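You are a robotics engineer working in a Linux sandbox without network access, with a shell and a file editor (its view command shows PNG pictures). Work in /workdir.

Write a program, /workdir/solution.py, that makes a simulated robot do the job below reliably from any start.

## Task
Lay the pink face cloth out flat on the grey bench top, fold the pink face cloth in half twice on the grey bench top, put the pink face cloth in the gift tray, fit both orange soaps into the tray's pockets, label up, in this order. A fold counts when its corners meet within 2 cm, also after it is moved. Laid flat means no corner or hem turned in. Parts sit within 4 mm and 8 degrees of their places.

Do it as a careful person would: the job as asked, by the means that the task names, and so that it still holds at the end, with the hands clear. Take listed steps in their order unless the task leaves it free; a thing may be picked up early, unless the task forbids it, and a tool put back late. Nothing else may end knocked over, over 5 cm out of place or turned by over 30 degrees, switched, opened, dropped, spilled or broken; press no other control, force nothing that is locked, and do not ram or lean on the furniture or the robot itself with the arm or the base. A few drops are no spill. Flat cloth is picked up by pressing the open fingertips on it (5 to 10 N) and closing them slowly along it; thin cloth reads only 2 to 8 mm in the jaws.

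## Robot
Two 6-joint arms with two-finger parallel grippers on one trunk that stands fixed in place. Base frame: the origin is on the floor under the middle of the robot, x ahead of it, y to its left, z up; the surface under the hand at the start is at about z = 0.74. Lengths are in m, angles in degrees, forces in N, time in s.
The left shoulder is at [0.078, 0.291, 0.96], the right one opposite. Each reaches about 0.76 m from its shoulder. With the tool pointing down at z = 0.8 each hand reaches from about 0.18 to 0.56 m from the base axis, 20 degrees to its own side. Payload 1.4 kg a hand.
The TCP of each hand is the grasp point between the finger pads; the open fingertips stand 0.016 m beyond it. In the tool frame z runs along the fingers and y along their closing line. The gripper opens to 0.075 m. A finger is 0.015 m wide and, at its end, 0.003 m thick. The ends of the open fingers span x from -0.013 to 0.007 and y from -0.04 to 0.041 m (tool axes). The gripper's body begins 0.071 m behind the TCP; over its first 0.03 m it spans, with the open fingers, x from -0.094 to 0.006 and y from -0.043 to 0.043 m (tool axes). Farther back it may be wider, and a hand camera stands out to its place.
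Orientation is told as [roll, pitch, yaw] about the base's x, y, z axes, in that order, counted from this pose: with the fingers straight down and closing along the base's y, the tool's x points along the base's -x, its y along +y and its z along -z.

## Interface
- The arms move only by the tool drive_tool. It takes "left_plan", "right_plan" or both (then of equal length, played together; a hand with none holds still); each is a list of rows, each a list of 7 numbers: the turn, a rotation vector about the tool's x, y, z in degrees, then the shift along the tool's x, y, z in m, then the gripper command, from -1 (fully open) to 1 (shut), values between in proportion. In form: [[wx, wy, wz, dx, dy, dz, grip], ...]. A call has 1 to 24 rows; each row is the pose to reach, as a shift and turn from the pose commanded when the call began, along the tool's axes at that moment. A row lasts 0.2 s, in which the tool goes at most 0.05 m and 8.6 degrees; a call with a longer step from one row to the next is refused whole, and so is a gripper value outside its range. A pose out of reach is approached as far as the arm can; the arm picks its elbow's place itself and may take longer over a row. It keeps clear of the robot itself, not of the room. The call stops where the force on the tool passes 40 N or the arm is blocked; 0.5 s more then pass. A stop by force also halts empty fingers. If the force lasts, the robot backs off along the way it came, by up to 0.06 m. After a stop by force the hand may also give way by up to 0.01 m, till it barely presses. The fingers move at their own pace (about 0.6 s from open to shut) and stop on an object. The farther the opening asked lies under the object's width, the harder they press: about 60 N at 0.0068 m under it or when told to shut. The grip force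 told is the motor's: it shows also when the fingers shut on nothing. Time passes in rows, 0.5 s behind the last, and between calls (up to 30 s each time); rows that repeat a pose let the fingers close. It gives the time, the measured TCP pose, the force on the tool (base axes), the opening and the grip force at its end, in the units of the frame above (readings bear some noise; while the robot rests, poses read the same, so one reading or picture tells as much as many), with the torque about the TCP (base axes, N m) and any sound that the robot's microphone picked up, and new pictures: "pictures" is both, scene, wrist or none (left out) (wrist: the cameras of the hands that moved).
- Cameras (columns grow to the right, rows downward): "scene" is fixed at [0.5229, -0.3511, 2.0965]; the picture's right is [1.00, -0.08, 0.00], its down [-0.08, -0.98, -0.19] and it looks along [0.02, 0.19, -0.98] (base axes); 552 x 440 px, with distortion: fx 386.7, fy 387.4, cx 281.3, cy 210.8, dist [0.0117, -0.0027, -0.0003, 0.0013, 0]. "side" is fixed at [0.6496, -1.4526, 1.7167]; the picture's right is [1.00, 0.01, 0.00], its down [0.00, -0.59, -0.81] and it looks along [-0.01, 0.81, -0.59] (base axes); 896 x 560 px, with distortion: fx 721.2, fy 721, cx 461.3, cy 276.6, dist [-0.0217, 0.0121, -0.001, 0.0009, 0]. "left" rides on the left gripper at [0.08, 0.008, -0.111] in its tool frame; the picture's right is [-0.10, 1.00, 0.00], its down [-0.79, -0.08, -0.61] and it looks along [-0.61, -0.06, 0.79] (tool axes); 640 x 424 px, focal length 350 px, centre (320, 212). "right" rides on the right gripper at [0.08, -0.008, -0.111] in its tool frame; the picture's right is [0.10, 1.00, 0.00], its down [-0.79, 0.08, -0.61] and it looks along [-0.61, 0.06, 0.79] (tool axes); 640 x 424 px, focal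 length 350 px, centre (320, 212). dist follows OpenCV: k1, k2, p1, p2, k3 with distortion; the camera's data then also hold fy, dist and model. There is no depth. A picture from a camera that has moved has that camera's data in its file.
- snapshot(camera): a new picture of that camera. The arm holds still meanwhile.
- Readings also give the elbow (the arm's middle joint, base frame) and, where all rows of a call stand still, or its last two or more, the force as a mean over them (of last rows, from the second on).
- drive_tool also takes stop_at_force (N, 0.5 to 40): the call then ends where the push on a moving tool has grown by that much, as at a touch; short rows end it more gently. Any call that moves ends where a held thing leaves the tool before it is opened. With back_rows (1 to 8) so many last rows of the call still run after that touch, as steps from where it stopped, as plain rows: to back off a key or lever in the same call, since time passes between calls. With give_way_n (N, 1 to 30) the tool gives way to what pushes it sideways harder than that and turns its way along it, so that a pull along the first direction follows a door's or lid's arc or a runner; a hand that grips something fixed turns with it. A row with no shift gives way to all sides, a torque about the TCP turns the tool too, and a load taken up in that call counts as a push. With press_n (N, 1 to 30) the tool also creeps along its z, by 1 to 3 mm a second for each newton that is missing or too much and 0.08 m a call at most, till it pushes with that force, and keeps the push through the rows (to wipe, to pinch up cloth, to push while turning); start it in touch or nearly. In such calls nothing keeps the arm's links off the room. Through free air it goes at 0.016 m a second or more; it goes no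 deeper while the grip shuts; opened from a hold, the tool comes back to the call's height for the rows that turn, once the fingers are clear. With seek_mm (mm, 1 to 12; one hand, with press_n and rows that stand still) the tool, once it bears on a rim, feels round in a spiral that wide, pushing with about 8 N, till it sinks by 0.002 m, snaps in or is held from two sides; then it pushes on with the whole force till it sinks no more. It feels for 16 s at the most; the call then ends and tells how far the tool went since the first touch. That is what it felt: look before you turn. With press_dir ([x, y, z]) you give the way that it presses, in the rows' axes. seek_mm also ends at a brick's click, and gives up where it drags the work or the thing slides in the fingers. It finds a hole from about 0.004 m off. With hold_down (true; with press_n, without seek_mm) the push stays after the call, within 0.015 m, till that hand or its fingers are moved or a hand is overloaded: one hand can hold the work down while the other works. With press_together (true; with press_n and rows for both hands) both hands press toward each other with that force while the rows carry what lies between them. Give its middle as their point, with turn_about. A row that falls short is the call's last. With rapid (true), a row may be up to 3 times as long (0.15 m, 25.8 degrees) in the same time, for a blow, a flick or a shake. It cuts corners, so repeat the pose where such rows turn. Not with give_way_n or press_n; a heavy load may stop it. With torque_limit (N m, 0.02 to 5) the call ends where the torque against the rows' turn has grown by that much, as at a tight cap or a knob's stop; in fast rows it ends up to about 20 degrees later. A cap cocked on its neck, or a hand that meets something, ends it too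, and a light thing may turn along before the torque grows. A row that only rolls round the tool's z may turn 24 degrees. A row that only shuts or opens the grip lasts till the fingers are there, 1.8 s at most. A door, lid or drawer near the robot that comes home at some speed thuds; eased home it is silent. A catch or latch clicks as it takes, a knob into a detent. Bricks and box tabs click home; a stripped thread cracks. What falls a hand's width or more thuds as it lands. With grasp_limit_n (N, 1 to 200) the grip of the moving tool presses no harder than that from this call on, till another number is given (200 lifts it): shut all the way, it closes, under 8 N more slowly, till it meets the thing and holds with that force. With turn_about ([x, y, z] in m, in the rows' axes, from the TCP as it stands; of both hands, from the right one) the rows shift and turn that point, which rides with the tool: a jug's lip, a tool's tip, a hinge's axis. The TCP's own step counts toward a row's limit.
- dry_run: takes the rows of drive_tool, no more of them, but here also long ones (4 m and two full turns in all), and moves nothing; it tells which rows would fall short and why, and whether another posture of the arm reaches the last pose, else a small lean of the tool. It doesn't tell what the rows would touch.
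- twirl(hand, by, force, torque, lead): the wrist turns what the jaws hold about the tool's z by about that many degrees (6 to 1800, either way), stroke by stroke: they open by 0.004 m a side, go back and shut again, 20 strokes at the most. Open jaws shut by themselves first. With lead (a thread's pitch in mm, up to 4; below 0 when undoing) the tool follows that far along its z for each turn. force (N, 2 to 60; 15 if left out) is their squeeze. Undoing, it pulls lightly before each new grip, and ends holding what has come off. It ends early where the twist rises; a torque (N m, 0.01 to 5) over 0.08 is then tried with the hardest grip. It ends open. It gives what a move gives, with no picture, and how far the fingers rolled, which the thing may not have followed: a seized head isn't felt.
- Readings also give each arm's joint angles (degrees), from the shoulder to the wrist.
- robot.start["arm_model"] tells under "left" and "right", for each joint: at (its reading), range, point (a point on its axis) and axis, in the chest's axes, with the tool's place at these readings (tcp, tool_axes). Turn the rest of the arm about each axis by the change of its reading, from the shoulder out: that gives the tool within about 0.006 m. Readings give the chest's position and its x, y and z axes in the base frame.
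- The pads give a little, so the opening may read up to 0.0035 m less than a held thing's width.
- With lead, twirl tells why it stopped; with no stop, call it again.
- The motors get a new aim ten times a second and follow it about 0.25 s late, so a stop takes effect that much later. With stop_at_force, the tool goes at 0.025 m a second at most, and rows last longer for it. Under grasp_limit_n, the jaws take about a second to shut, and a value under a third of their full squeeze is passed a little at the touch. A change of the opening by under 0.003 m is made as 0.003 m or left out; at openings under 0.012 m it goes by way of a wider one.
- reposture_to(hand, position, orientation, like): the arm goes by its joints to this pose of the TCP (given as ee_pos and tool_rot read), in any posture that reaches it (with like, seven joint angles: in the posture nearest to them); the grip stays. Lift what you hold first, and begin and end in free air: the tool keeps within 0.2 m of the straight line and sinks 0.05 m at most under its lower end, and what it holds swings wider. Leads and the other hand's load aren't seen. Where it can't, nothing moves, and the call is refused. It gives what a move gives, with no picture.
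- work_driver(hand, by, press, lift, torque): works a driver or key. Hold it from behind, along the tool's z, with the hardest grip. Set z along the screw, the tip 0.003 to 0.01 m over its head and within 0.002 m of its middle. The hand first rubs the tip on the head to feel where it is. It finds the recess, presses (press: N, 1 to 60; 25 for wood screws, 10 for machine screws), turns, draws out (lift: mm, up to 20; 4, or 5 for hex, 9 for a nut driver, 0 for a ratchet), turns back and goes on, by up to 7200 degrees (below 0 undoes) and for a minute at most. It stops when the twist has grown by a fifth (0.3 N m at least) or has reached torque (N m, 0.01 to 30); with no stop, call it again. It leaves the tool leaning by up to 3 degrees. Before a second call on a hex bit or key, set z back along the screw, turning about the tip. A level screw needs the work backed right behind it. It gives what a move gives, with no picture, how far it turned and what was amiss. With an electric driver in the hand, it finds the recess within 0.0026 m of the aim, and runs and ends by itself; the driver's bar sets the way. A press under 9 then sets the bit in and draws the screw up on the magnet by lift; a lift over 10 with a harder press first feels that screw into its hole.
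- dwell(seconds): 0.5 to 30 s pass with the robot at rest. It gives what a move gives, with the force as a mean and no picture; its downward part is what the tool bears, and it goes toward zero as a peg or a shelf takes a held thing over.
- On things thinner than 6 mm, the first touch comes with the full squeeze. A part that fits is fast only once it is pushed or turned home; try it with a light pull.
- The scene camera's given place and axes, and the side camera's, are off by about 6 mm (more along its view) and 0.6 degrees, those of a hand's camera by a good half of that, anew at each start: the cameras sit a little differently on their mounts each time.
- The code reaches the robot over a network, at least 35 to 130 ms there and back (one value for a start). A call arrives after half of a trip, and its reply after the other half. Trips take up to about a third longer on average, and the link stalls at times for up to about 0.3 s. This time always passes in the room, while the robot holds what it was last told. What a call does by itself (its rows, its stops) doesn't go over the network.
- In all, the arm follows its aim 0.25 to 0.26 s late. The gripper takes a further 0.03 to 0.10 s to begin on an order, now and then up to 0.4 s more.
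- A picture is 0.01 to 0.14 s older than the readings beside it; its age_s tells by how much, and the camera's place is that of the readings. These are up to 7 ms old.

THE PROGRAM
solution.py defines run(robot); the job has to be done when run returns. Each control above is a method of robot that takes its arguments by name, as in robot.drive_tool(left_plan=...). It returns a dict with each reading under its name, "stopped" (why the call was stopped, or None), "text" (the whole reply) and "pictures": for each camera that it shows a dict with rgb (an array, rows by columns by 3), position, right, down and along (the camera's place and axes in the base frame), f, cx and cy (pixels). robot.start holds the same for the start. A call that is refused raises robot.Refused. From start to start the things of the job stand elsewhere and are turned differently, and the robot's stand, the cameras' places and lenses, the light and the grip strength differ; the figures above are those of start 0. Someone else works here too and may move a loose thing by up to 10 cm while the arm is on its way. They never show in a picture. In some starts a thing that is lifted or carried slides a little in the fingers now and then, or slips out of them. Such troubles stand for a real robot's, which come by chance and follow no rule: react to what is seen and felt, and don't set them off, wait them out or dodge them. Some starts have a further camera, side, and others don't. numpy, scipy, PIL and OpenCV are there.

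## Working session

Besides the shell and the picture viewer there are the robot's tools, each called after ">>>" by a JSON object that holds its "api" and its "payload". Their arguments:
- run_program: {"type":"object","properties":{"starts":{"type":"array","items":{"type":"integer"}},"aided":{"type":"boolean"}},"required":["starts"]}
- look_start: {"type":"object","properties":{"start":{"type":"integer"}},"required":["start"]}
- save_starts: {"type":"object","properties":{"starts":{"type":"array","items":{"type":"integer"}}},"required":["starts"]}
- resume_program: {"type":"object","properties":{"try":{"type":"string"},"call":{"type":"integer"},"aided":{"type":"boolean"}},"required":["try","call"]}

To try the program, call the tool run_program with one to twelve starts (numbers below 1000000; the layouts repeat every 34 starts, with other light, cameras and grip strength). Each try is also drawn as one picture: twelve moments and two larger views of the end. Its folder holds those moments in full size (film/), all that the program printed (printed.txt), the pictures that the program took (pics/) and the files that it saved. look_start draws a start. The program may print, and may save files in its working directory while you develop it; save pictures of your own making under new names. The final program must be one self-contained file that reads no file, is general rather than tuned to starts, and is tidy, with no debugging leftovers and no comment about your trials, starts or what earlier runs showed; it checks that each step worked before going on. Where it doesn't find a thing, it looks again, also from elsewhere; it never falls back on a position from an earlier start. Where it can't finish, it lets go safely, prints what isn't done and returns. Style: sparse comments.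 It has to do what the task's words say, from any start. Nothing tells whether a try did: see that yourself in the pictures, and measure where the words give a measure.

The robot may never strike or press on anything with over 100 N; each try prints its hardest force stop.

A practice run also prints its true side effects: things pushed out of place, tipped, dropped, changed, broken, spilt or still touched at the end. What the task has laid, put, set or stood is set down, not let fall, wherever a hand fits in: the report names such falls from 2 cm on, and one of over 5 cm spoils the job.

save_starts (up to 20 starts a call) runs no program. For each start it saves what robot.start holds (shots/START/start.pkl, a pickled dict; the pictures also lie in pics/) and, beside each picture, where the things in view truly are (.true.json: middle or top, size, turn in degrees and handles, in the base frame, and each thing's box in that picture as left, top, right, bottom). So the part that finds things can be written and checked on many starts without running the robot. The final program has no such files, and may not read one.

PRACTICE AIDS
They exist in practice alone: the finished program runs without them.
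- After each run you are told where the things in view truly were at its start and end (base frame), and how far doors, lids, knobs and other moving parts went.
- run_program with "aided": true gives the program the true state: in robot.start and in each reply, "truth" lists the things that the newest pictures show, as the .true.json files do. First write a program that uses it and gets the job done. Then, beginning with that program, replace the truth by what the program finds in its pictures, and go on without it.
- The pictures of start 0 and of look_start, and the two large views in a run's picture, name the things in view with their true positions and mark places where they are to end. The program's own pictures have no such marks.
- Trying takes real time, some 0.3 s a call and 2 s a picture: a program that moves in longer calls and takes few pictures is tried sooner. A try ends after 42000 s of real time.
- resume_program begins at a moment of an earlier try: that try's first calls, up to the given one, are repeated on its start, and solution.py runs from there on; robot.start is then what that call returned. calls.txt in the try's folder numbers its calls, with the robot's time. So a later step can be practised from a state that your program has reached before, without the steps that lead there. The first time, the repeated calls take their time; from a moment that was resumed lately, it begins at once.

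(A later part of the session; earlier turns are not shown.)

```bash
cd /workdir; python3 q.py 087; for s in 1192 1194 1198 1213; do echo == $s; sed -n '/^SURVEY/,$p' runs/087_start$s/log.txt | grep -v "^  bring\|MISFIT\|^  tray\|^  lower" | cut -c1-200 | head -50; done
```

```text
087_1192 f1  -2 -14   4 -15 |f2 -11   3 -12   1  -3   0 m12 |d   3   0   4   0   9  -5 M16 |held   0  -2  -6  -1 -12  -2 w11.2 ez4 ar0.258 W:no label {'l
087_1194 f1   3  -6   7 -11 |f2  -6  -2  -5  -3   5   0 m12 |d  -5   0  -7   0  -2  -7 M15 |held  -5  -1 -13  -2 -17   3 w11.2 ez9 ar0.253 W:no label {'l
087_1196 f1  |f2  -:level right  -:stopped in r -:stopped in r -:SHAKE left [ -:SHAKE right  -:SHAKE left [ -:SHAKE left [
087_1198 f1  -3 -17   8 -17 |f2 -14   5 -12   3  -5  11 m15 |d   2   3   6  -2   4  -8 M15 |held  -4   5 -12   3 -19   9 w10.1 ez0 ar0.259 2:again W:again W:no label {'l W:no label {'l W:no label {'l W:no label {'l
087_1200 f1   7  -5   6  -9 |f2  -5  -8 -15   3   0   3 m15 |d  -1  -5  -5  -4  -7  -7 M20 |held  -5 -12  -8  -2 -11   0 w10.0 ez9 ar0.252 W:no label {'l W:no label {'l W:no label {'l
087_1201 f1  -2 -14  12 -17 |f2 -13   2 -13   1   2   4 m16 |d   1   1   1   1   3 -10 M19 |held  -4   0 -11   2 -15  -1 w10.4 ez3 ar0.256 -:doubled W:no label {'l
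087_1203 f1   8  -6   9  -8 |f2  -6  -8 -10  -5   5   2 m16 |d  -3   0  -1   0   0  -9 M16 |held  -6  -9 -15  -2 -20   5 w10.9 ez5 ar0.277 W:no label {'l W:no label {'l
087_1204 f1   0 -14   7 -15 |f2 -11   0 -10   2   0   5 m13 |d   0   2  -2   0  -4  -6 M12 |held  -6   0 -16   2 -21   3 w10.4 ez5 ar0.261 W:again W:no label {'l
087_1206 f1  -5 -12  -2 -11 |f2  -9   7  -7   9   6  -3 m18 |d  -3   0  -4  -2   2  -4 M25 |held  -1   3 -11   8  -7  -4 w11.5 ez6 ar0.275 W:again W:no label {'l W:no label {'l
087_1210 f1   0 -10  -1 -10 |f2  -9   2  -8   7   6  -3 m17 |d  -1  -1  -2  -3   2  -8 M23 |held  -5   1 -15  10 -20   0 w10.3 ez6 ar0.260 2:again W:no label {'l W:no label {'l
087_1213 f1   6 -11  10 -16 |f2 -12  -6  -9  -7   5  -4 m17 |d   3   3   2  -4   2 -12 M21 |held  -7  -7 -19  -4 -11  -6 w11.3 ez9 ar0.261 -:level right  1:stopped in r W:level right  W:no label {'l
087_1217 f1  -1 -11   6 -14 |f2 -10   2  -7   3   5   3 m15 |d   0   1   1  -3   4  -9 M21 |held  -6  -2 -24   1 -12  -3 w10.5 ez5 ar0.262 W:no label {'l
f1   [1.0, -10.9, 6.0, -13.0] [4.2, 3.7, 4.1, 3.1]
f2   [-9.6, -0.3, -9.8, 1.3, 2.4, 1.6] [2.8, 4.9, 2.9, 4.6, 3.7, 4.1]
d    [-0.4, 0.4, -0.6, -1.5, 1.2, -7.7] [2.5, 2.1, 3.7, 1.7, 4.1, 2.2]
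fin  [-10.0, 0.1, -10.5, -0.3, 3.5, -6.1] [1.8, 6.0, 3.8, 4.6, 5.1, 4.7]
bed  [-76.2, 73.1, -87.1, 58.9] [8.7, 4.8, 7.4, 6.1]
fin CD [-14.    5.8] [4.  4.8] CB [-0.5 -0.4] [4.8 5.1] ok 7 of 12
== 1192
SURVEY 241.1 [ 0.542 -0.191  0.771] 169 [array([ 0.276, -0.306,  0.754]), array([ 0.286, -0.228,  0.754])] {'rough': 1.13, 'tray': (1.13, 0.7291362486849321), 'soaps': [0.28, 0.27, 0.02]}
PLAN right (-90, -8) (0, 180)
  soap [ 0.272 -0.316  0.754] {'soaps': [0.85, 0.77, 0.0], 'soap': [0.98, 0.98, 0.98, 0.98, 0.98, 0.98, 0.98]} [ 273. -315.9 750. ] [-8.4 0.6 82.8]
  soap [ 0.267 -0.314  0.75 ] {'soaps': [0.86, 0.8, 0.0], 'soap': [0.99, 0.99, 0.45, 0.99, 0.99, 0.99, 0.99]} [ 270.7 -315.2 750.9] [-2.6 1.6 81.9]
NOTE no label {'label': 0.18}
SETOUT ('right', (0, 0), 1)
  soap [ 0.277 -0.317  0.751] {'soaps': [0.78, 0.64, 0.01], 'soap': [1.0, 1.0, 1.0, 1.0, 1.0, 1.0, 1.0]} [ 276.4 -318.1 752.3] [-0.6 0.8 82.5]
  soap [ 0.27  -0.318  0.752] {'soaps': [0.8, 0.71, 0.01], 'soap': [1.0, 1.0, 1.0, 1.0, 1.0, 1.0, 1.0]} [ 271.4 -318.4 752.5] [ 0.1 1.2 81.9]
  at soap [-1.7 2.4 15.4] [-179.5  -0.3 179.5] want [ 0. 0. 16.] [180.  0. 180.] {'soap': [1.0, 0.58, 1.0, 1.0, 1.0, 1.0, 1.0]}
  grip    t=265 r p=[ 0.271 -0.319  0.768] e=[-0.1 -0.8 -0.9] rot=[-0.  1. 82.] F=[ 0. -1.  3.] w=0.0392 ff=18.8
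  held [-2.7 0.1 15.1] [ 180.  -0.3 -179.9] {'soap': [0.96, 0.96, 0.96, 0.96, 0.96, 0.96, 0.96]}
  down    t=273 r p=[0.36  0.084 0.768] e=[-2.2  5.4  4.1] rot=[ -0.  -1. 144.] F=[0. 1. 4.] w=0.0392 ff=19.0
  soap [0.358 0.064 0.75 ] {'soaps': [0.79, 0.0], 'soap': [0.99, 0.99, 0.99, 0.99, 0.99, 0.99, 0.99]} [358.8 63.5 750.6] [ 1.1 -4.1 -36.6]
  soap [0.351 0.063 0.751] {'soaps': [0.92, 0.0], 'soap': [1.0, 1.0, 0.56, 1.0, 0.56, 1.0, 1.0]} [353.5 65.9 750.5] [ 0.9 -3.5 -37. ]
TIP False {'label': 0.15} [([0.282, -0.236, 0.754], 0), ([0.357, 0.082, 0.75], 0)]
  at soap [ 4.4 7.4 20. ] [135.5 -2.9 -89.1] want [ 3.7 -0. 20.4] [140.  0. -90.] {'soap': [1.0, 1.0, 1.0, 1.0, 1.0, 1.0, 1.0]}
  grip    t=304 l p=[0.345 0.059 0.765] e=[-1.6  0.7 -0.6] rot=[ -4. -41.  55.] F=[-3.  5.  2.] w=0.0515 ff=18.5
  held [ 5.5 0.1 19.1] [135.  -2.2 -89. ] {'soap': [1.0, 1.0, 1.0, 1.0, 1.0, 1.0, 1.0]}
  down    t=311 l p=[0.362 0.079 0.775] e=[-1.5  0.5  3.1] rot=[ 0. 37. 53.] F=[ 1. -0.  4.] w=0.0515 ff=18.7
  soap [0.358 0.06  0.75 ] {'soaps': [0.15, 0.0], 'soap': [0.91, 0.91, 0.91, 0.91, 0.91, 0.91, 0.91]} [356.9 58.6 759.8] [ 88.5 -4. -43.2]
  soap [0.361 0.065 0.75 ] {'soaps': [0.16, 0.0], 'soap': [0.91, 0.91, 0.91, 0.91, 0.91, 0.91, 0.91]} [357.6 63. 761.3] [ 88.4 -4.2 -42.9]
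TIP True {'label': 0.0} [([0.282, -0.236, 0.754], 0), ([0.358, 0.077, 0.76], 90)]
  at soap [ 9.8 6.1 17.2] [-131.6  -2.8 -88.6] want [ 3.7 -0. 20.4] [-130.  0. -90.] {'soap': [0.87, 0.08, 0.87, 0.87, 0.22, 0.39, 0.87]}
  grip    t=326 l p=[0.351 0.058 0.778] e=[1.  1.1 1.5] rot=[ -5. -38.  51.] F=[-3.  7.  2.] w=0.0518 ff=18.4
  held [10.3 0.5 17.2] [-132.3  -1.5 -87.6] {'soap': [0.86, 0.86, 0.86, 0.86, 0.86, 0.86, 0.86]}
  down    t=334 l p=[0.373 0.079 0.76 ] e=[1.9 2.3 1.4] rot=[-0. 39. 46.] F=[-8.  2.  4.] w=0.0518 ff=18.9
  soap [0.364 0.053 0.751] {'soaps': [0.16, 0.0], 'soap': [0.99, 0.99, 0.99, 0.99, 0.99, 0.99, 0.99]} [366.2 55.6 749.6] [ 2.6 -4.2 -49.7]
  soap [0.36  0.058 0.75 ] {'soaps': [0.19, 0.0], 'soap': [1.0, 1.0, 0.57, 1.0, 0.57, 1.0, 1.0]} [362.3 59.6 749.9] [ 2.3 -3.7 -49.9]
SURVEY 347.9 [ 0.542 -0.191  0.771] 169 [array([ 0.286, -0.228,  0.754])] {'label': 0.0, 'rough': 1.13, 'tray': (1.13, 0.7293325168808859), 'soaps': [0.28, 0.06]}
PLAN right (-90, -4) (0, 180)
  soap [ 0.282 -0.236  0.754] {'soaps': [0.92, 0.0], 'soap': [0.99, 0.99, 0.46, 0.99, 0.99, 0.99, 0.99]} [ 285. -236.7 749.5] [-4.  1. 82.3]
  soap [ 0.279 -0.235  0.749] {'soaps': [0.93, 0.01], 'soap': [0.99, 0.99, 0.47, 0.99, 1.0, 0.99, 0.99]} [ 281.7 -236.  750.7] [-3.  1.5 82.2]
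  LABEL {'label': 0.18}
  at soap [-0.9 0.4 15.1] [176.  -0.1 90.2] want [-0.  0. 16.6] [176.  0. 90.] {'soap': [0.99, 0.7, 0.99, 0.99, 0.21, 0.99, 0.99]}
  grip    t=361 r p=[ 0.281 -0.235  0.766] e=[-1.3  0.6 -1.3] rot=[-2.  1. -8.] F=[ 1. -1.  2.] w=0.0515 ff=18.8
  held [-0.4 0.2 14.9] [175.9  0.4 89.7] {'soap': [0.99, 0.99, 0.99, 0.99, 0.99, 0.99, 0.99]}
  held [-1.  0.1 17.2] [171.2  0.1 90. ] {'soap': [0.96, 0.64, 0.96, 0.96, 0.96, 0.96, 0.96]}
  held [-0.8 0.4 17.3] [171.2  0.2 89.9] {'soap': [0.96, 0.96, 0.96, 0.96, 0.96, 0.96, 0.96]}
  held [-0.8 0.3 17.5] [171.1  0.3 89.8] {'soap': [0.96, 0.96, 0.96, 0.96, 0.96, 0.96, 0.96]}
  held [-0.9 0.3 17.5] [170.4  0.5 89.9] {'soap': [0.99, 0.99, 0.99, 0.99, 0.99, 0.99, 0.99]}
  SEATED [ 0.364  1.41  -1.1  ] -0.1 3.9 |  tray [0.54, -0.198] 169.0 {'soap': [1.0, 1.0, 1.0, 1.0, 1.0, 1.0, 1.0], 'tray': [0.88]}
END 430.6  tray [0.54, -0.198] 169.0
== 1194
SURVEY 247.0 [ 0.445 -0.261  0.771] -79 [array([ 0.24 , -0.368,  0.754]), array([ 0.236, -0.29 ,  0.754])] {'rough': 1.15, 'tray': (1.15, 0.9591421064024217), 'soaps': [0.71, 0.64, 0.02]}
PLAN right (-90, -12) (0, 180)
  soap [ 0.238 -0.34   0.754] {'soaps': [0.87, 0.87, 0.02], 'soap': [1.0, 1.0, 0.59, 1.0, 1.0, 1.0, 1.0]} [ 239.6 -339.  752.7] [-2.2 -1.5 90.3]
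  soap [ 0.236 -0.341  0.753] {'soaps': [0.93, 0.79, 0.0], 'soap': [0.98, 0.98, 0.49, 0.98, 0.98, 0.98, 0.98]} [ 237.3 -340.6 751.9] [-2.6 -2.2 90.6]
NOTE no label {'label': 0.14}
SETOUT ('right', (180, -36), 0)
  soap [ 0.249 -0.343  0.752] {'soaps': [0.9, 0.89, 0.01], 'soap': [1.0, 1.0, 1.0, 1.0, 1.0, 1.0, 1.0]} [ 247.4 -343.6 759.8] [ 1.2 -1. 89.2]
  soap [ 0.245 -0.344  0.76 ] {'soaps': [0.86, 0.02], 'soap': [1.0, 1.0, 1.0, 1.0, 1.0, 1.0, 1.0]} [ 246.2 -342.9 759.6] [ 0.9 -1.4 89.8]
  at soap [-3.2 -1.6 21.7] [-179.6 -34.8  -0.1] want [-3.1 0. 20.3] [180. -36. -0.] {'soap': [1.0, 0.68, 1.0, 0.1, 1.0, 1.0, 1.0]}
  grip    t=272 r p=[ 0.248 -0.354  0.778] e=[ 1.4 -1.4  0.7] rot=[ -1.  37. -91.] F=[-3.  2.  3.] w=0.0395 ff=15.6
  held [-3. -0.9 22.2] [179.8 -33.  -0. ] {'soap': [1.0, 1.0, 1.0, 1.0, 1.0, 1.0, 1.0]}
  down    t=285 r p=[0.347 0.091 0.771] e=[-4.4  6.5  4.5] rot=[ -1.  32. 144.] F=[-1.  1.  2.] w=0.0395 ff=15.5
  soap [0.354 0.096 0.75 ] {'soaps': [0.76, 0.0], 'soap': [1.0, 1.0, 1.0, 0.91, 1.0, 1.0, 1.0]} [354.2 96.5 748. ] [ 3.5 -0.1 -38.5]
  soap [0.354 0.096 0.748] {'soaps': [0.93, 0.0], 'soap': [1.0, 1.0, 1.0, 0.91, 1.0, 1.0, 1.0]} [353.6 96.4 748.6] [ 2.7 -0.3 -38.4]
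TIP False {'label': 0.21} [([0.237, -0.267, 0.754], 0), ([0.353, 0.095, 0.75], 0)]
  at soap [ 0.1 -0.3 15.9] [137.7  0.4 -89. ] want [ 3.7 -0. 20.4] [140.  0. -90.] {'soap': [0.99, 0.99, 0.99, 0.99, 0.99, 0.99, 0.99]}
  grip    t=315 l p=[0.347 0.088 0.764] e=[0.7 0.7 0.6] rot=[ -0. -43.  52.] F=[-2.  6.  2.] w=0.0515 ff=16.3
  held [ 1. -0.2 15.6] [136.8  0.4 -89. ] {'soap': [0.99, 0.99, 0.99, 0.99, 0.99, 0.99, 0.99]}
  down    t=322 l p=[0.359 0.106 0.772] e=[-0.7  1.5  1.1] rot=[ 0. 36. 52.] F=[ 1. -1.  3.] w=0.0515 ff=15.9
  soap [0.36  0.102 0.749] {'soaps': [0.16, 0.0], 'soap': [0.91, 0.91, 0.91, 0.91, 0.91, 0.91, 0.91]} [359.8 102.8 756.5] [ 90.7 -0.2 -40.9]
  soap [0.364 0.105 0.746] {'soaps': [0.16, 0.0], 'soap': [0.91, 0.91, 0.91, 0.91, 0.91, 0.91, 0.91]} [359.9 103.1 757.7] [ 90.4 -0.1 -40.4]
TIP True {'label': 0.0} [([0.237, -0.267, 0.754], 0), ([0.359, 0.102, 0.76], 90)]
  at soap [-1.6 0.2 16.1] [-130.5  0.1 -89.8] want [ 3.7 -0. 20.4] [-130.  0. -90.] {'soap': [0.89, 0.89, 0.89, 0.89, 0.89, 0.89, 0.89]}
  grip    t=340 l p=[0.353 0.095 0.773] e=[ 0.2 -0.4 -0. ] rot=[ -0. -40.  50.] F=[-3.  6.  2.] w=0.0515 ff=15.7
  held [-1.7 -0.1 17.1] [-131.  -0.7 -90.4] {'soap': [0.83, 0.83, 0.83, 0.83, 0.83, 0.83, 0.53]}
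  down    t=348 l p=[0.366 0.111 0.766] e=[0.4 1.1 1.2] rot=[-0. 37. 49.] F=[-4.  0.  3.] w=0.0515 ff=15.6
  soap [0.364 0.105 0.748] {'soaps': [0.17, 0.0], 'soap': [1.0, 1.0, 1.0, 1.0, 1.0, 1.0, 1.0]} [365.4 107.3 746.5] [ 3.8  0.4 -39.2]
  soap [0.361 0.103 0.747] {'soaps': [0.19, 0.0], 'soap': [1.0, 1.0, 0.58, 1.0, 0.58, 1.0, 1.0]} [364.1 106.4 746.8] [ 3.4  0.1 -39.5]
TIP False {'label': 0.0} [([0.237, -0.267, 0.754], 0), ([0.364, 0.106, 0.755], 167)]
  at soap [-6.3 -1.8 17.2] [136.9 -0. -90.1] want [ 3.7 -0. 20.4] [140.  0. -90.] {'soap': [0.98, 0.98, 0.98, 0.98, 0.98, 0.98, 0.39]}
  grip    t=366 l p=[0.355 0.099 0.76 ] e=[-1.5  1.4 -1.1] rot=[  1. -43.  50.] F=[ 1. -4. -1.] w=0.0515 ff=16.1
  held [-7. -0.5 18.2] [136.3  0.5 -89.4] {'soap': [0.99, 0.99, 0.99, 0.99, 0.99, 0.99, 0.28]}
  down    t=373 l p=[0.365 0.111 0.777] e=[-1.1  1.   1.3] rot=[ 0. 35. 50.] F=[-0. -1.  4.] w=0.0515 ff=16.0
  soap [0.37  0.112 0.747] {'soaps': [0.24, 0.0], 'soap': [0.91, 0.91, 0.91, 0.91, 0.91, 0.91, 0.91]} [368.4 111.4 757.4] [ 91.  -0. -39.6]
  soap [0.368 0.111 0.747] {'soaps': [0.31, 0.0], 'soap': [0.91, 0.91, 0.91, 0.91, 0.91, 0.91, 0.91]} [368.9 112.3 758.2] [ 90.8 -0.1 -39.3]
SURVEY 386.9 [ 0.445 -0.261  0.771] -79 [array([ 0.236, -0.29 ,  0.754])] {'label': 0.11, 'rough': 1.15, 'tray': (1.15, 0.9598871073642067), 'soaps': [0.63, 0.09]}
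PLAN right (-90, -12) (0, 180)
  soap [ 0.232 -0.26   0.754] {'soaps': [0.93, 0.01], 'soap': [1.0, 1.0, 1.0, 1.0, 1.0, 1.0, 1.0]} [ 232.9 -259.5 753.3] [-1.8 -2.4 90.1]
  soap [ 0.231 -0.264  0.753] {'soaps': [0.94, 0.01], 'soap': [0.98, 0.98, 0.49, 0.98, 0.98, 0.98, 0.98]} [ 231.4 -262.3 752.7] [-1.6 -2.4 90.4]
  LABEL {'label': 0.16}
  at soap [ 0.7 -2.1 17.2] [168.8  0.  90. ] want [-0.4 -0. 17.8] [168.  0. 90.] {'soap': [0.99, 0.99, 0.48, 0.16, 0.99, 0.99, 0.99]}
  grip    t=400 r p=[ 0.235 -0.264  0.769] e=[ 0.3 -1.3 -1.4] rot=[ 2. 10.  1.] F=[1. 1. 3.] w=0.0515 ff=15.6
  held [-0.7 0.4 15.9] [168.  0.1 90.5] {'soap': [0.99, 0.99, 0.99, 0.99, 0.99, 0.99, 0.99]}
  held [-2.2 -0.2 15.4] [169.5  0.2 90.6] {'soap': [0.94, 0.61, 0.94, 0.94, 0.65, 0.94, 0.61]}
  held [-2.1 -0.4 15.3] [169.9  0.1 90.5] {'soap': [0.97, 0.97, 0.97, 0.97, 0.97, 0.97, 0.97]}
  held [-2.1 -0.3 15.6] [169.8  0.2 90.4] {'soap': [0.97, 0.97, 0.97, 0.97, 0.97, 0.97, 0.97]}
  held [-2.2 -0.2 15.4] [168.  0.7 90.2] {'soap': [0.98, 0.98, 0.98, 0.98, 0.98, 0.98, 0.98]}
  SEATED [-0.578  0.327 -0.929] -0.2 3.5 | true [0.6 0.2 0. ] 0 0 tray [0.444, -0.238] -79.0 {'soap': [1.0, 1.0, 1.0, 1.0, 1.0, 1.0, 1.0], 'tray': [0.95]}
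SURVEY 427.1 [ 0.445 -0.261  0.771] -79 [array([ 0.516, -0.308,  0.754])] {'rough': 1.12, 'tray': (1.12, 0.8941021925099543), 'soaps': [0.85, 0.09, 0.86, 0.09, 0.63, 0.13]}
PLAN right (90, 0) (1, 0)
== 1198
SURVEY 261.2 [ 0.436 -0.325  0.775] 159 [array([ 0.206, -0.358,  0.754]), array([ 0.216, -0.278,  0.754])] {'rough': 1.11, 'tray': (1.11, 0.7701769427880876), 'soaps': [0.26, 0.22, 0.03]}
PLAN right (-90, -12) (0, 180)
  soap [ 0.216 -0.368  0.754] {'soaps': [0.87, 0.34, 0.04], 'soap': [0.99, 0.99, 0.5, 0.99, 0.99, 0.99, 0.99]} [ 219.8 -368.9 750.5] [-4.8 0.7 86.4]
  soap [ 0.216 -0.367  0.751] {'soaps': [0.88, 0.8, 0.03], 'soap': [0.99, 0.99, 0.47, 0.99, 0.99, 0.99, 0.99]} [ 218.5 -368.2 751.4] [-1.6 2.6 85.2]
NOTE no label {'label': 0.14}
SETOUT ('right', (180, -32), 0)
  | DRY right hand would fall short: row 15 (row 15: the arm would meet the robot's body; short by 0.016 m and 0.0 degrees; no clear posture reaches the last pose from here; it does with the tool turn
  soap [ 0.217 -0.37   0.751] {'soaps': [0.89, 0.81, 0.04], 'soap': [0.94, 0.94, 0.54, 0.94, 0.95, 0.94, 0.94]} [ 219.8 -371.3 750.9] [-9.6 1.8 85. ]
  | ["right hand out of reach, approached as far as the arm can: row 9 (row 9: the arm would meet the robot's body; short by 0.002 m and 4.0 degrees)"]
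  | ["right hand out of reach, approached as far as the arm can: row 1 (row 1: the arm would meet the robot's body; short by 0.005 m and 7.0 degrees)"]
  soap [ 0.21  -0.365  0.751] {'soaps': [0.86, 0.4, 0.09], 'soap': [1.0, 1.0, 0.88, 0.88, 1.0, 1.0, 1.0]} [ 212.7 -366.6 749.2] [-1.6 1.8 86.2]
  soap [ 0.211 -0.363  0.749] {'soaps': [0.85, 0.02], 'soap': [1.0, 0.89, 1.0, 1.0, 1.0, 1.0, 1.0]} [ 209.4 -362.1 749.1] [ 2.2 1. 85.8]
  at soap [-5.9 6.4 29. ] [152.4 -35.7  9.1] want [-2.5 0. 20. ] [180. -32. -0.] {'soap': [0.98, 0.56, 0.98, 0.98, 0.25, 0.98, 0.98]}
  grip    t=295 r p=[ 0.212 -0.366  0.77 ] e=[-2.8  6.7  4.8] rot=[ -31.   34. -106.] F=[ 2. -1.  6.] w=0.0 ff=29.5
  reposture t=300 r p=[ 0.215 -0.534  0.933] e=[ 5.3 -4.   6.6] rot=[  1.  -2. -53.] F=[ 0. -0.  2.] w=0.0751 ff=0.0
SURVEY 299.5 [ 0.436 -0.325  0.775] 159 [array([ 0.178, -0.35 ,  0.754]), array([ 0.204, -0.276,  0.754])] {'rough': 1.11, 'tray': (1.11, 0.767194975562092), 'soaps': [0.28, 0.23, 0.02]}
PLAN right (-90, -4) (0, 180)
  soap [ 0.22  -0.286  0.754] {'soaps': [0.92, 0.04], 'soap': [1.0, 1.0, 1.0, 1.0, 1.0, 1.0, 1.0]} [ 222.1 -286.3 750.6] [-3.1 1.7 80.3]
  | ["right hand out of reach, approached as far as the arm can: row 1 (row 1: the arm would meet the robot's body; short by 0.015 m and 6.0 degrees)"]
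  soap [ 0.22  -0.286  0.751] {'soaps': [0.93, 0.03], 'soap': [1.0, 1.0, 1.0, 1.0, 1.0, 1.0, 1.0]} [ 220.8 -287.4 750.8] [-3.2 1.4 80.1]
NOTE no label {'label': 0.15}
SETOUT None
  reposture t=311 r p=[ 0.207 -0.525  0.927] e=[-2.8  5.   1. ] rot=[  1.   0. -56.] F=[-4.  6. -1.] w=0.0751 ff=0.1
SURVEY 310.6 [ 0.436 -0.325  0.775] 159 [array([ 0.178, -0.35 ,  0.754]), array([ 0.204, -0.276,  0.754])] {'rough': 1.11, 'tray': (1.11, 0.7699840329239301), 'soaps': [0.29, 0.23, 0.02]}
PLAN right (-90, -4) (0, 180)
  soap [ 0.22  -0.286  0.754] {'soaps': [0.91, 0.02], 'soap': [1.0, 1.0, 1.0, 1.0, 1.0, 1.0, 1.0]} [ 222.2 -286.1 750.5] [-3.2 1.5 80.4]
  | ["right hand out of reach, approached as far as the arm can: row 1 (row 1: the arm would meet the robot's body; short by 0.02 m and 7.0 degrees)"]
  | ["right hand out of reach, approached as far as the arm can: row 2 (row 2: the arm would meet the robot's body; short by 0.012 m and 5.0 degrees)"]
  soap [ 0.22  -0.286  0.75 ] {'soaps': [0.95, 0.02], 'soap': [1.0, 1.0, 1.0, 1.0, 1.0, 1.0, 1.0]} [ 221.3 -286.9 751. ] [-3.  1.4 80.1]
NOTE no label {'label': 0.14}
SETOUT None
  | ["right hand out of reach, approached as far as the arm can: row 1 (row 1: the arm would meet the robot's body; short by 0.002 m and 4.0 degrees)"]
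  | ["right hand out of reach, approached as far as the arm can: row 1 (row 1: the arm would meet the robot's body; short by 0.002 m and 5.0 degrees)"]
  reposture t=325 r p=[ 0.213 -0.53   0.926] e=[ 3.4  0.2 -0.2] rot=[  2.  -2. -54.] F=[-4.  5. -2.] w=0.0731 ff=0.0
SURVEY 324.3 [ 0.436 -0.325  0.775] 159 [array([ 0.178, -0.35 ,  0.754]), array([ 0.204, -0.276,  0.754])] {'rough': 1.11, 'tray': (1.11, 0.7687435944991134), 'soaps': [0.27, 0.22, 0.02]}
PLAN right (-90, -4) (0, 180)
  soap [ 0.22  -0.284  0.754] {'soaps': [0.93, 0.03], 'soap': [0.99, 0.99, 0.44, 0.99, 0.99, 0.99, 0.99]} [ 223.8 -285.7 750.7] [-3.5 1.3 80.5]
  | ["right hand out of reach, approached as far as the arm can: row 1 (row 1: the arm would meet the robot's body; short by 0.013 m and 5.0 degrees)"]
  soap [ 0.22  -0.286  0.751] {'soaps': [0.94, 0.03], 'soap': [0.99, 0.99, 0.99, 0.99, 0.99, 0.99, 0.99]} [ 221. -286.4 751.5] [-3.1 1.3 79.7]
NOTE no label {'label': 0.15}
SETOUT None
  reposture t=335 r p=[ 0.207 -0.525  0.926] e=[-3.1  5.4  0.5] rot=[  1.   1. -56.] F=[-3.  5. -1.] w=0.0751 ff=0.1
SURVEY 334.4 [ 0.436 -0.325  0.775] 159 [array([ 0.178, -0.35 ,  0.754]), array([ 0.204, -0.276,  0.754])] {'rough': 1.11, 'tray': (1.11, 0.7683010025071764), 'soaps': [0.27, 0.23, 0.02]}
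PLAN right (-90, -4) (0, 180)
  soap [ 0.22  -0.286  0.754] {'soaps': [0.92, 0.03], 'soap': [1.0, 1.0, 1.0, 1.0, 1.0, 1.0, 1.0]} [ 222.3 -286.1 750.6] [-3.3 1.4 80.4]
  | ["right hand out of reach, approached as far as the arm can: row 1 (row 1: the arm would meet the robot's body; short by 0.018 m and 6.0 degrees)"]
  | ["right hand out of reach, approached as far as the arm can: row 2 (row 2: the arm would meet the robot's body; short by 0.004 m and 2.0 degrees)"]
  soap [ 0.22  -0.286  0.751] {'soaps': [0.95, 0.03], 'soap': [1.0, 1.0, 1.0, 1.0, 1.0, 1.0, 1.0]} [ 221.1 -286.8 751.1] [-3.  1.4 80. ]
  LABEL {'label': 0.14}
  | ["right hand out of reach, approached as far as the arm can: row 1 (row 1: the arm would meet the robot's body; short by 0.012 m and 3.0 degrees)"]
== 1213
SURVEY 270.2 [ 0.524 -0.362  0.773] -137 [array([ 0.284, -0.304,  0.754]), array([ 0.284, -0.382,  0.754])] {'rough': 1.1, 'tray': (1.1, 0.9064555566096417), 'soaps': [0.58, 0.54, 0.02]}
PLAN right (-90, -4) (0, 0)
  soap [ 0.288 -0.326  0.754] {'soaps': [0.92, 0.9, 0.01], 'soap': [0.99, 0.99, 0.46, 0.99, 0.99, 0.99, 0.99]} [ 293.1 -325.4 748.7] [-7.5 -0.7 94.3]
  soap [ 0.289 -0.329  0.749] {'soaps': [0.96, 0.93, 0.02], 'soap': [1.0, 0.8, 1.0, 1.0, 1.0, 1.0, 1.0]} [ 289. -329.4 750. ] [-7.2 0.8 93.5]
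NOTE no label {'label': 0.18}
SETOUT ('right', (0, 0), 1)
  soap [ 0.295 -0.315  0.75 ] {'soaps': [0.69, 0.04], 'soap': [0.97, 0.97, 0.97, 0.97, 0.97, 0.97, 0.97]} [ 297.3 -319.9 758. ] [-5.  0.6 94. ]
  soap [ 0.293 -0.322  0.758] {'soaps': [0.76, 0.01], 'soap': [0.95, 0.95, 0.95, 0.95, 0.95, 0.95, 0.95]} [ 292.7 -319.5 756.5] [-4.6 0.5 93.9]
  at soap [-0.5 2.2 15.4] [ 179.4  0. -180. ] want [ 0. 0. 16.] [180.  0. 180.] {'soap': [0.89, 0.52, 0.89, 0.89, 0.89, 0.89, 0.89]}
  grip    t=290 r p=[ 0.289 -0.319  0.771] e=[-2.   0.2 -1.7] rot=[-4.  0. 94.] F=[ 1. -0.  3.] w=0.0393 ff=19.3
  held [-1.  0.6 15. ] [179.6 -0.2 179.7] {'soap': [0.91, 0.91, 0.91, 0.91, 0.91, 0.91, 0.91]}
  down    t=298 r p=[0.358 0.084 0.772] e=[-3.5  4.   7.1] rot=[  0.  -0. 143.] F=[1. 2. 6.] w=0.0393 ff=19.2
  soap [0.364 0.052 0.75 ] {'soaps': [0.95, 0.0], 'soap': [0.98, 0.98, 0.98, 0.98, 0.98, 0.98, 0.98]} [366.1 54.3 748.4] [ 2.3  1.2 -39.2]
  soap [0.362 0.05  0.748] {'soaps': [0.92, 0.01], 'soap': [0.99, 0.99, 0.99, 0.99, 0.99, 0.99, 0.99]} [364.4 53.1 748. ] [ 1.9  0.7 -39.8]
TIP False {'label': 0.13} [([0.365, 0.055, 0.75], 0), ([0.285, -0.404, 0.754], 0)]
  at soap [-1.4 1.6 20.2] [136.9 -0. -90.3] want [ 3.7 -0. 20.4] [140.  0. -90.] {'soap': [0.98, 0.98, 0.98, 0.98, 0.98, 0.98, 0.98]}
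  grip    t=329 l p=[0.359 0.045 0.764] e=[1.9 0.  1.4] rot=[  1. -42.  50.] F=[-4.  5.  2.] w=0.0513 ff=19.9
  held [-0.6 0.1 19.5] [136.  -0.2 -90.7] {'soap': [1.0, 1.0, 1.0, 1.0, 1.0, 1.0, 1.0]}
  down    t=336 l p=[0.373 0.062 0.778] e=[1.9 0.3 3.9] rot=[ 0. 36. 50.] F=[-1.  1.  5.] w=0.0513 ff=20.3
  soap [0.368 0.057 0.748] {'soaps': [0.14, 0.0], 'soap': [0.91, 0.91, 0.91, 0.91, 0.91, 0.91, 0.91]} [367.5 56.5 757.2] [ 89.6  0.8 -38.2]
  soap [0.371 0.06  0.747] {'soaps': [0.15, 0.0], 'soap': [0.9, 0.9, 0.9, 0.9, 0.9, 0.9, 0.9]} [369.4 57.3 757.9] [ 89.3  0.8 -37.6]
TIP True {'label': 0.0} [([0.368, 0.058, 0.76], 90), ([0.285, -0.404, 0.754], 0)]
  at soap [ 0.4 2. 17.6] [-131.7  0.5 -90. ] want [ 3.7 -0. 20.4] [-130.  0. -90.] {'soap': [0.84, 0.84, 0.84, 0.84, 0.84, 0.84, 0.84]}
  grip    t=353 l p=[0.365 0.048 0.774] e=[ 1.9 -0.8  1.4] rot=[  1. -39.  52.] F=[-3.  5.  2.] w=0.0515 ff=18.8
  held [ 0.6 0. 18.3] [-130.9  -0.6 -90.5] {'soap': [0.84, 0.84, 0.84, 0.84, 0.84, 0.84, 0.84]}
  down    t=361 l p=[0.377 0.068 0.767] e=[0.6 1.1 3.3] rot=[ 0. 39. 52.] F=[-4.  1.  4.] w=0.0515 ff=19.5
  soap [0.367 0.055 0.748] {'soaps': [0.17, 0.0], 'soap': [0.99, 0.99, 0.99, 0.99, 0.99, 0.99, 0.99]} [370.  59.6 747.1] [ 2.6  1.3 -36.9]
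  soap [0.368 0.056 0.747] {'soaps': [0.18, 0.01], 'soap': [0.99, 0.99, 0.99, 0.99, 0.99, 0.99, 0.99]} [370.3 58.8 747.3] [ 2.3  0.5 -37.2]
SURVEY 375.3 [ 0.524 -0.362  0.772] -137 [array([ 0.284, -0.382,  0.754])] {'label': 0.0, 'rough': 1.1, 'tray': (1.1, 0.9043898311475542), 'soaps': [0.54, 0.12]}
PLAN right (-90, -4) (0, 0)
  soap [ 0.286 -0.412  0.754] {'soaps': [0.84, 0.02], 'soap': [0.99, 0.99, 0.45, 0.99, 0.99, 0.99, 0.99]} [ 291.6 -412.4 749.6] [-7.2 0.7 94.3]
  soap [ 0.286 -0.416  0.75 ] {'soaps': [0.92, 0.02], 'soap': [1.0, 0.79, 1.0, 1.0, 1.0, 1.0, 1.0]} [ 285.5 -416.8 750.5] [-6.6 2.8 93.4]
  LABEL {'label': 0.21}
  at soap [ 1.9 2. 17.5] [174.6 -1.  89.8] want [-0.  0. 16.6] [176.  0. 90.] {'soap': [1.0, 0.75, 1.0, 1.0, 0.23, 0.66, 1.0]}
  grip    t=388 r p=[ 0.284 -0.417  0.767] e=[-1.1 -0.8 -0.4] rot=[-2. -1.  3.] F=[-0.  1.  4.] w=0.0513 ff=19.3
  held [ 1.6 0.1 16.1] [174.4 -1.  90.3] {'soap': [1.0, 1.0, 1.0, 1.0, 1.0, 1.0, 1.0]}
  held [ 0.7 -0.8 16.2] [174.6 -1.3 90.2] {'soap': [1.0, 1.0, 1.0, 1.0, 1.0, 1.0, 1.0]}
  held [ 0.7 -1.2 16.4] [174.8 -1.3 90.2] {'soap': [1.0, 1.0, 1.0, 1.0, 1.0, 1.0, 1.0]}
  held [ 0.7 -1.1 15.9] [174.7 -1.3 90.3] {'soap': [1.0, 1.0, 1.0, 1.0, 1.0, 1.0, 1.0]}
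  held [ 0.3 -1.1 16.2] [174.1 -1.7 90.4] {'soap': [0.93, 0.93, 0.93, 0.93, 0.93, 0.93, 0.93]}
  SEATED [ 0.823 -0.766 -1.473] -0.5 3.2 | true [ 1.2 -0.2  0. ] 0 0 tray [0.523, -0.386] -137.0 {'soap': [1.0, 1.0, 1.0, 1.0, 1.0, 1.0, 1.0], 'tray': [0.93]}
SURVEY 416.9 [ 0.523 -0.362  0.772] -137 [array([ 0.482, -0.518,  0.754]), array([0.374, 0.066, 0.754])] {'rough': 1.08, 'tray': (1.08, 0.8435512071597242), 'soaps': [0.67, 0.12, 0.65, 0.12, 0.42, 0.1
PLAN right (90, 0) (1, 0)
  soap [ 0.476 -0.506  0.754] {'soaps': [0.93, 0.01], 'soap': [0.99, 0.99, 0.94, 0.99, 0.76, 0.99, 0.99]} [ 481.1 -501.  769. ] [ 3.9  3.6 136.7]
  soap [ 0.482 -0.518  0.754] {'soap': [0.82, 0.28, 0.76, 0.99, 0.27, 0.21, 0.99]} [ 481.1 -501.  769. ] [ 3.8  3.6 136.7]
  LABEL {}
SURVEY 427.2 [ 0.523 -0.362  0.772] -137 [array([ 0.482, -0.518,  0.754]), array([0.374, 0.066, 0.754])] {'rough': 1.08, 'tray': (1.08, 0.8436492283326629), 'soaps': [0.65, 0.12, 0.66, 0.12, 0.42, 0.1
PLAN right (90, 0) (1, 0)
  soap [ 0.476 -0.506  0.754] {'soaps': [0.92, 0.01], 'soap': [1.0, 1.0, 0.96, 1.0, 0.78, 1.0, 1.0]} [ 481.1 -500.9 769.1] [ 4.  3.7 136.6]
  soap [ 0.482 -0.518  0.754] {'soap': [0.81, 0.25, 0.77, 1.0, 0.25, 0.23, 1.0]} [ 481.1 -500.9 769.1] [ 4.  3.7 136.6]
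```

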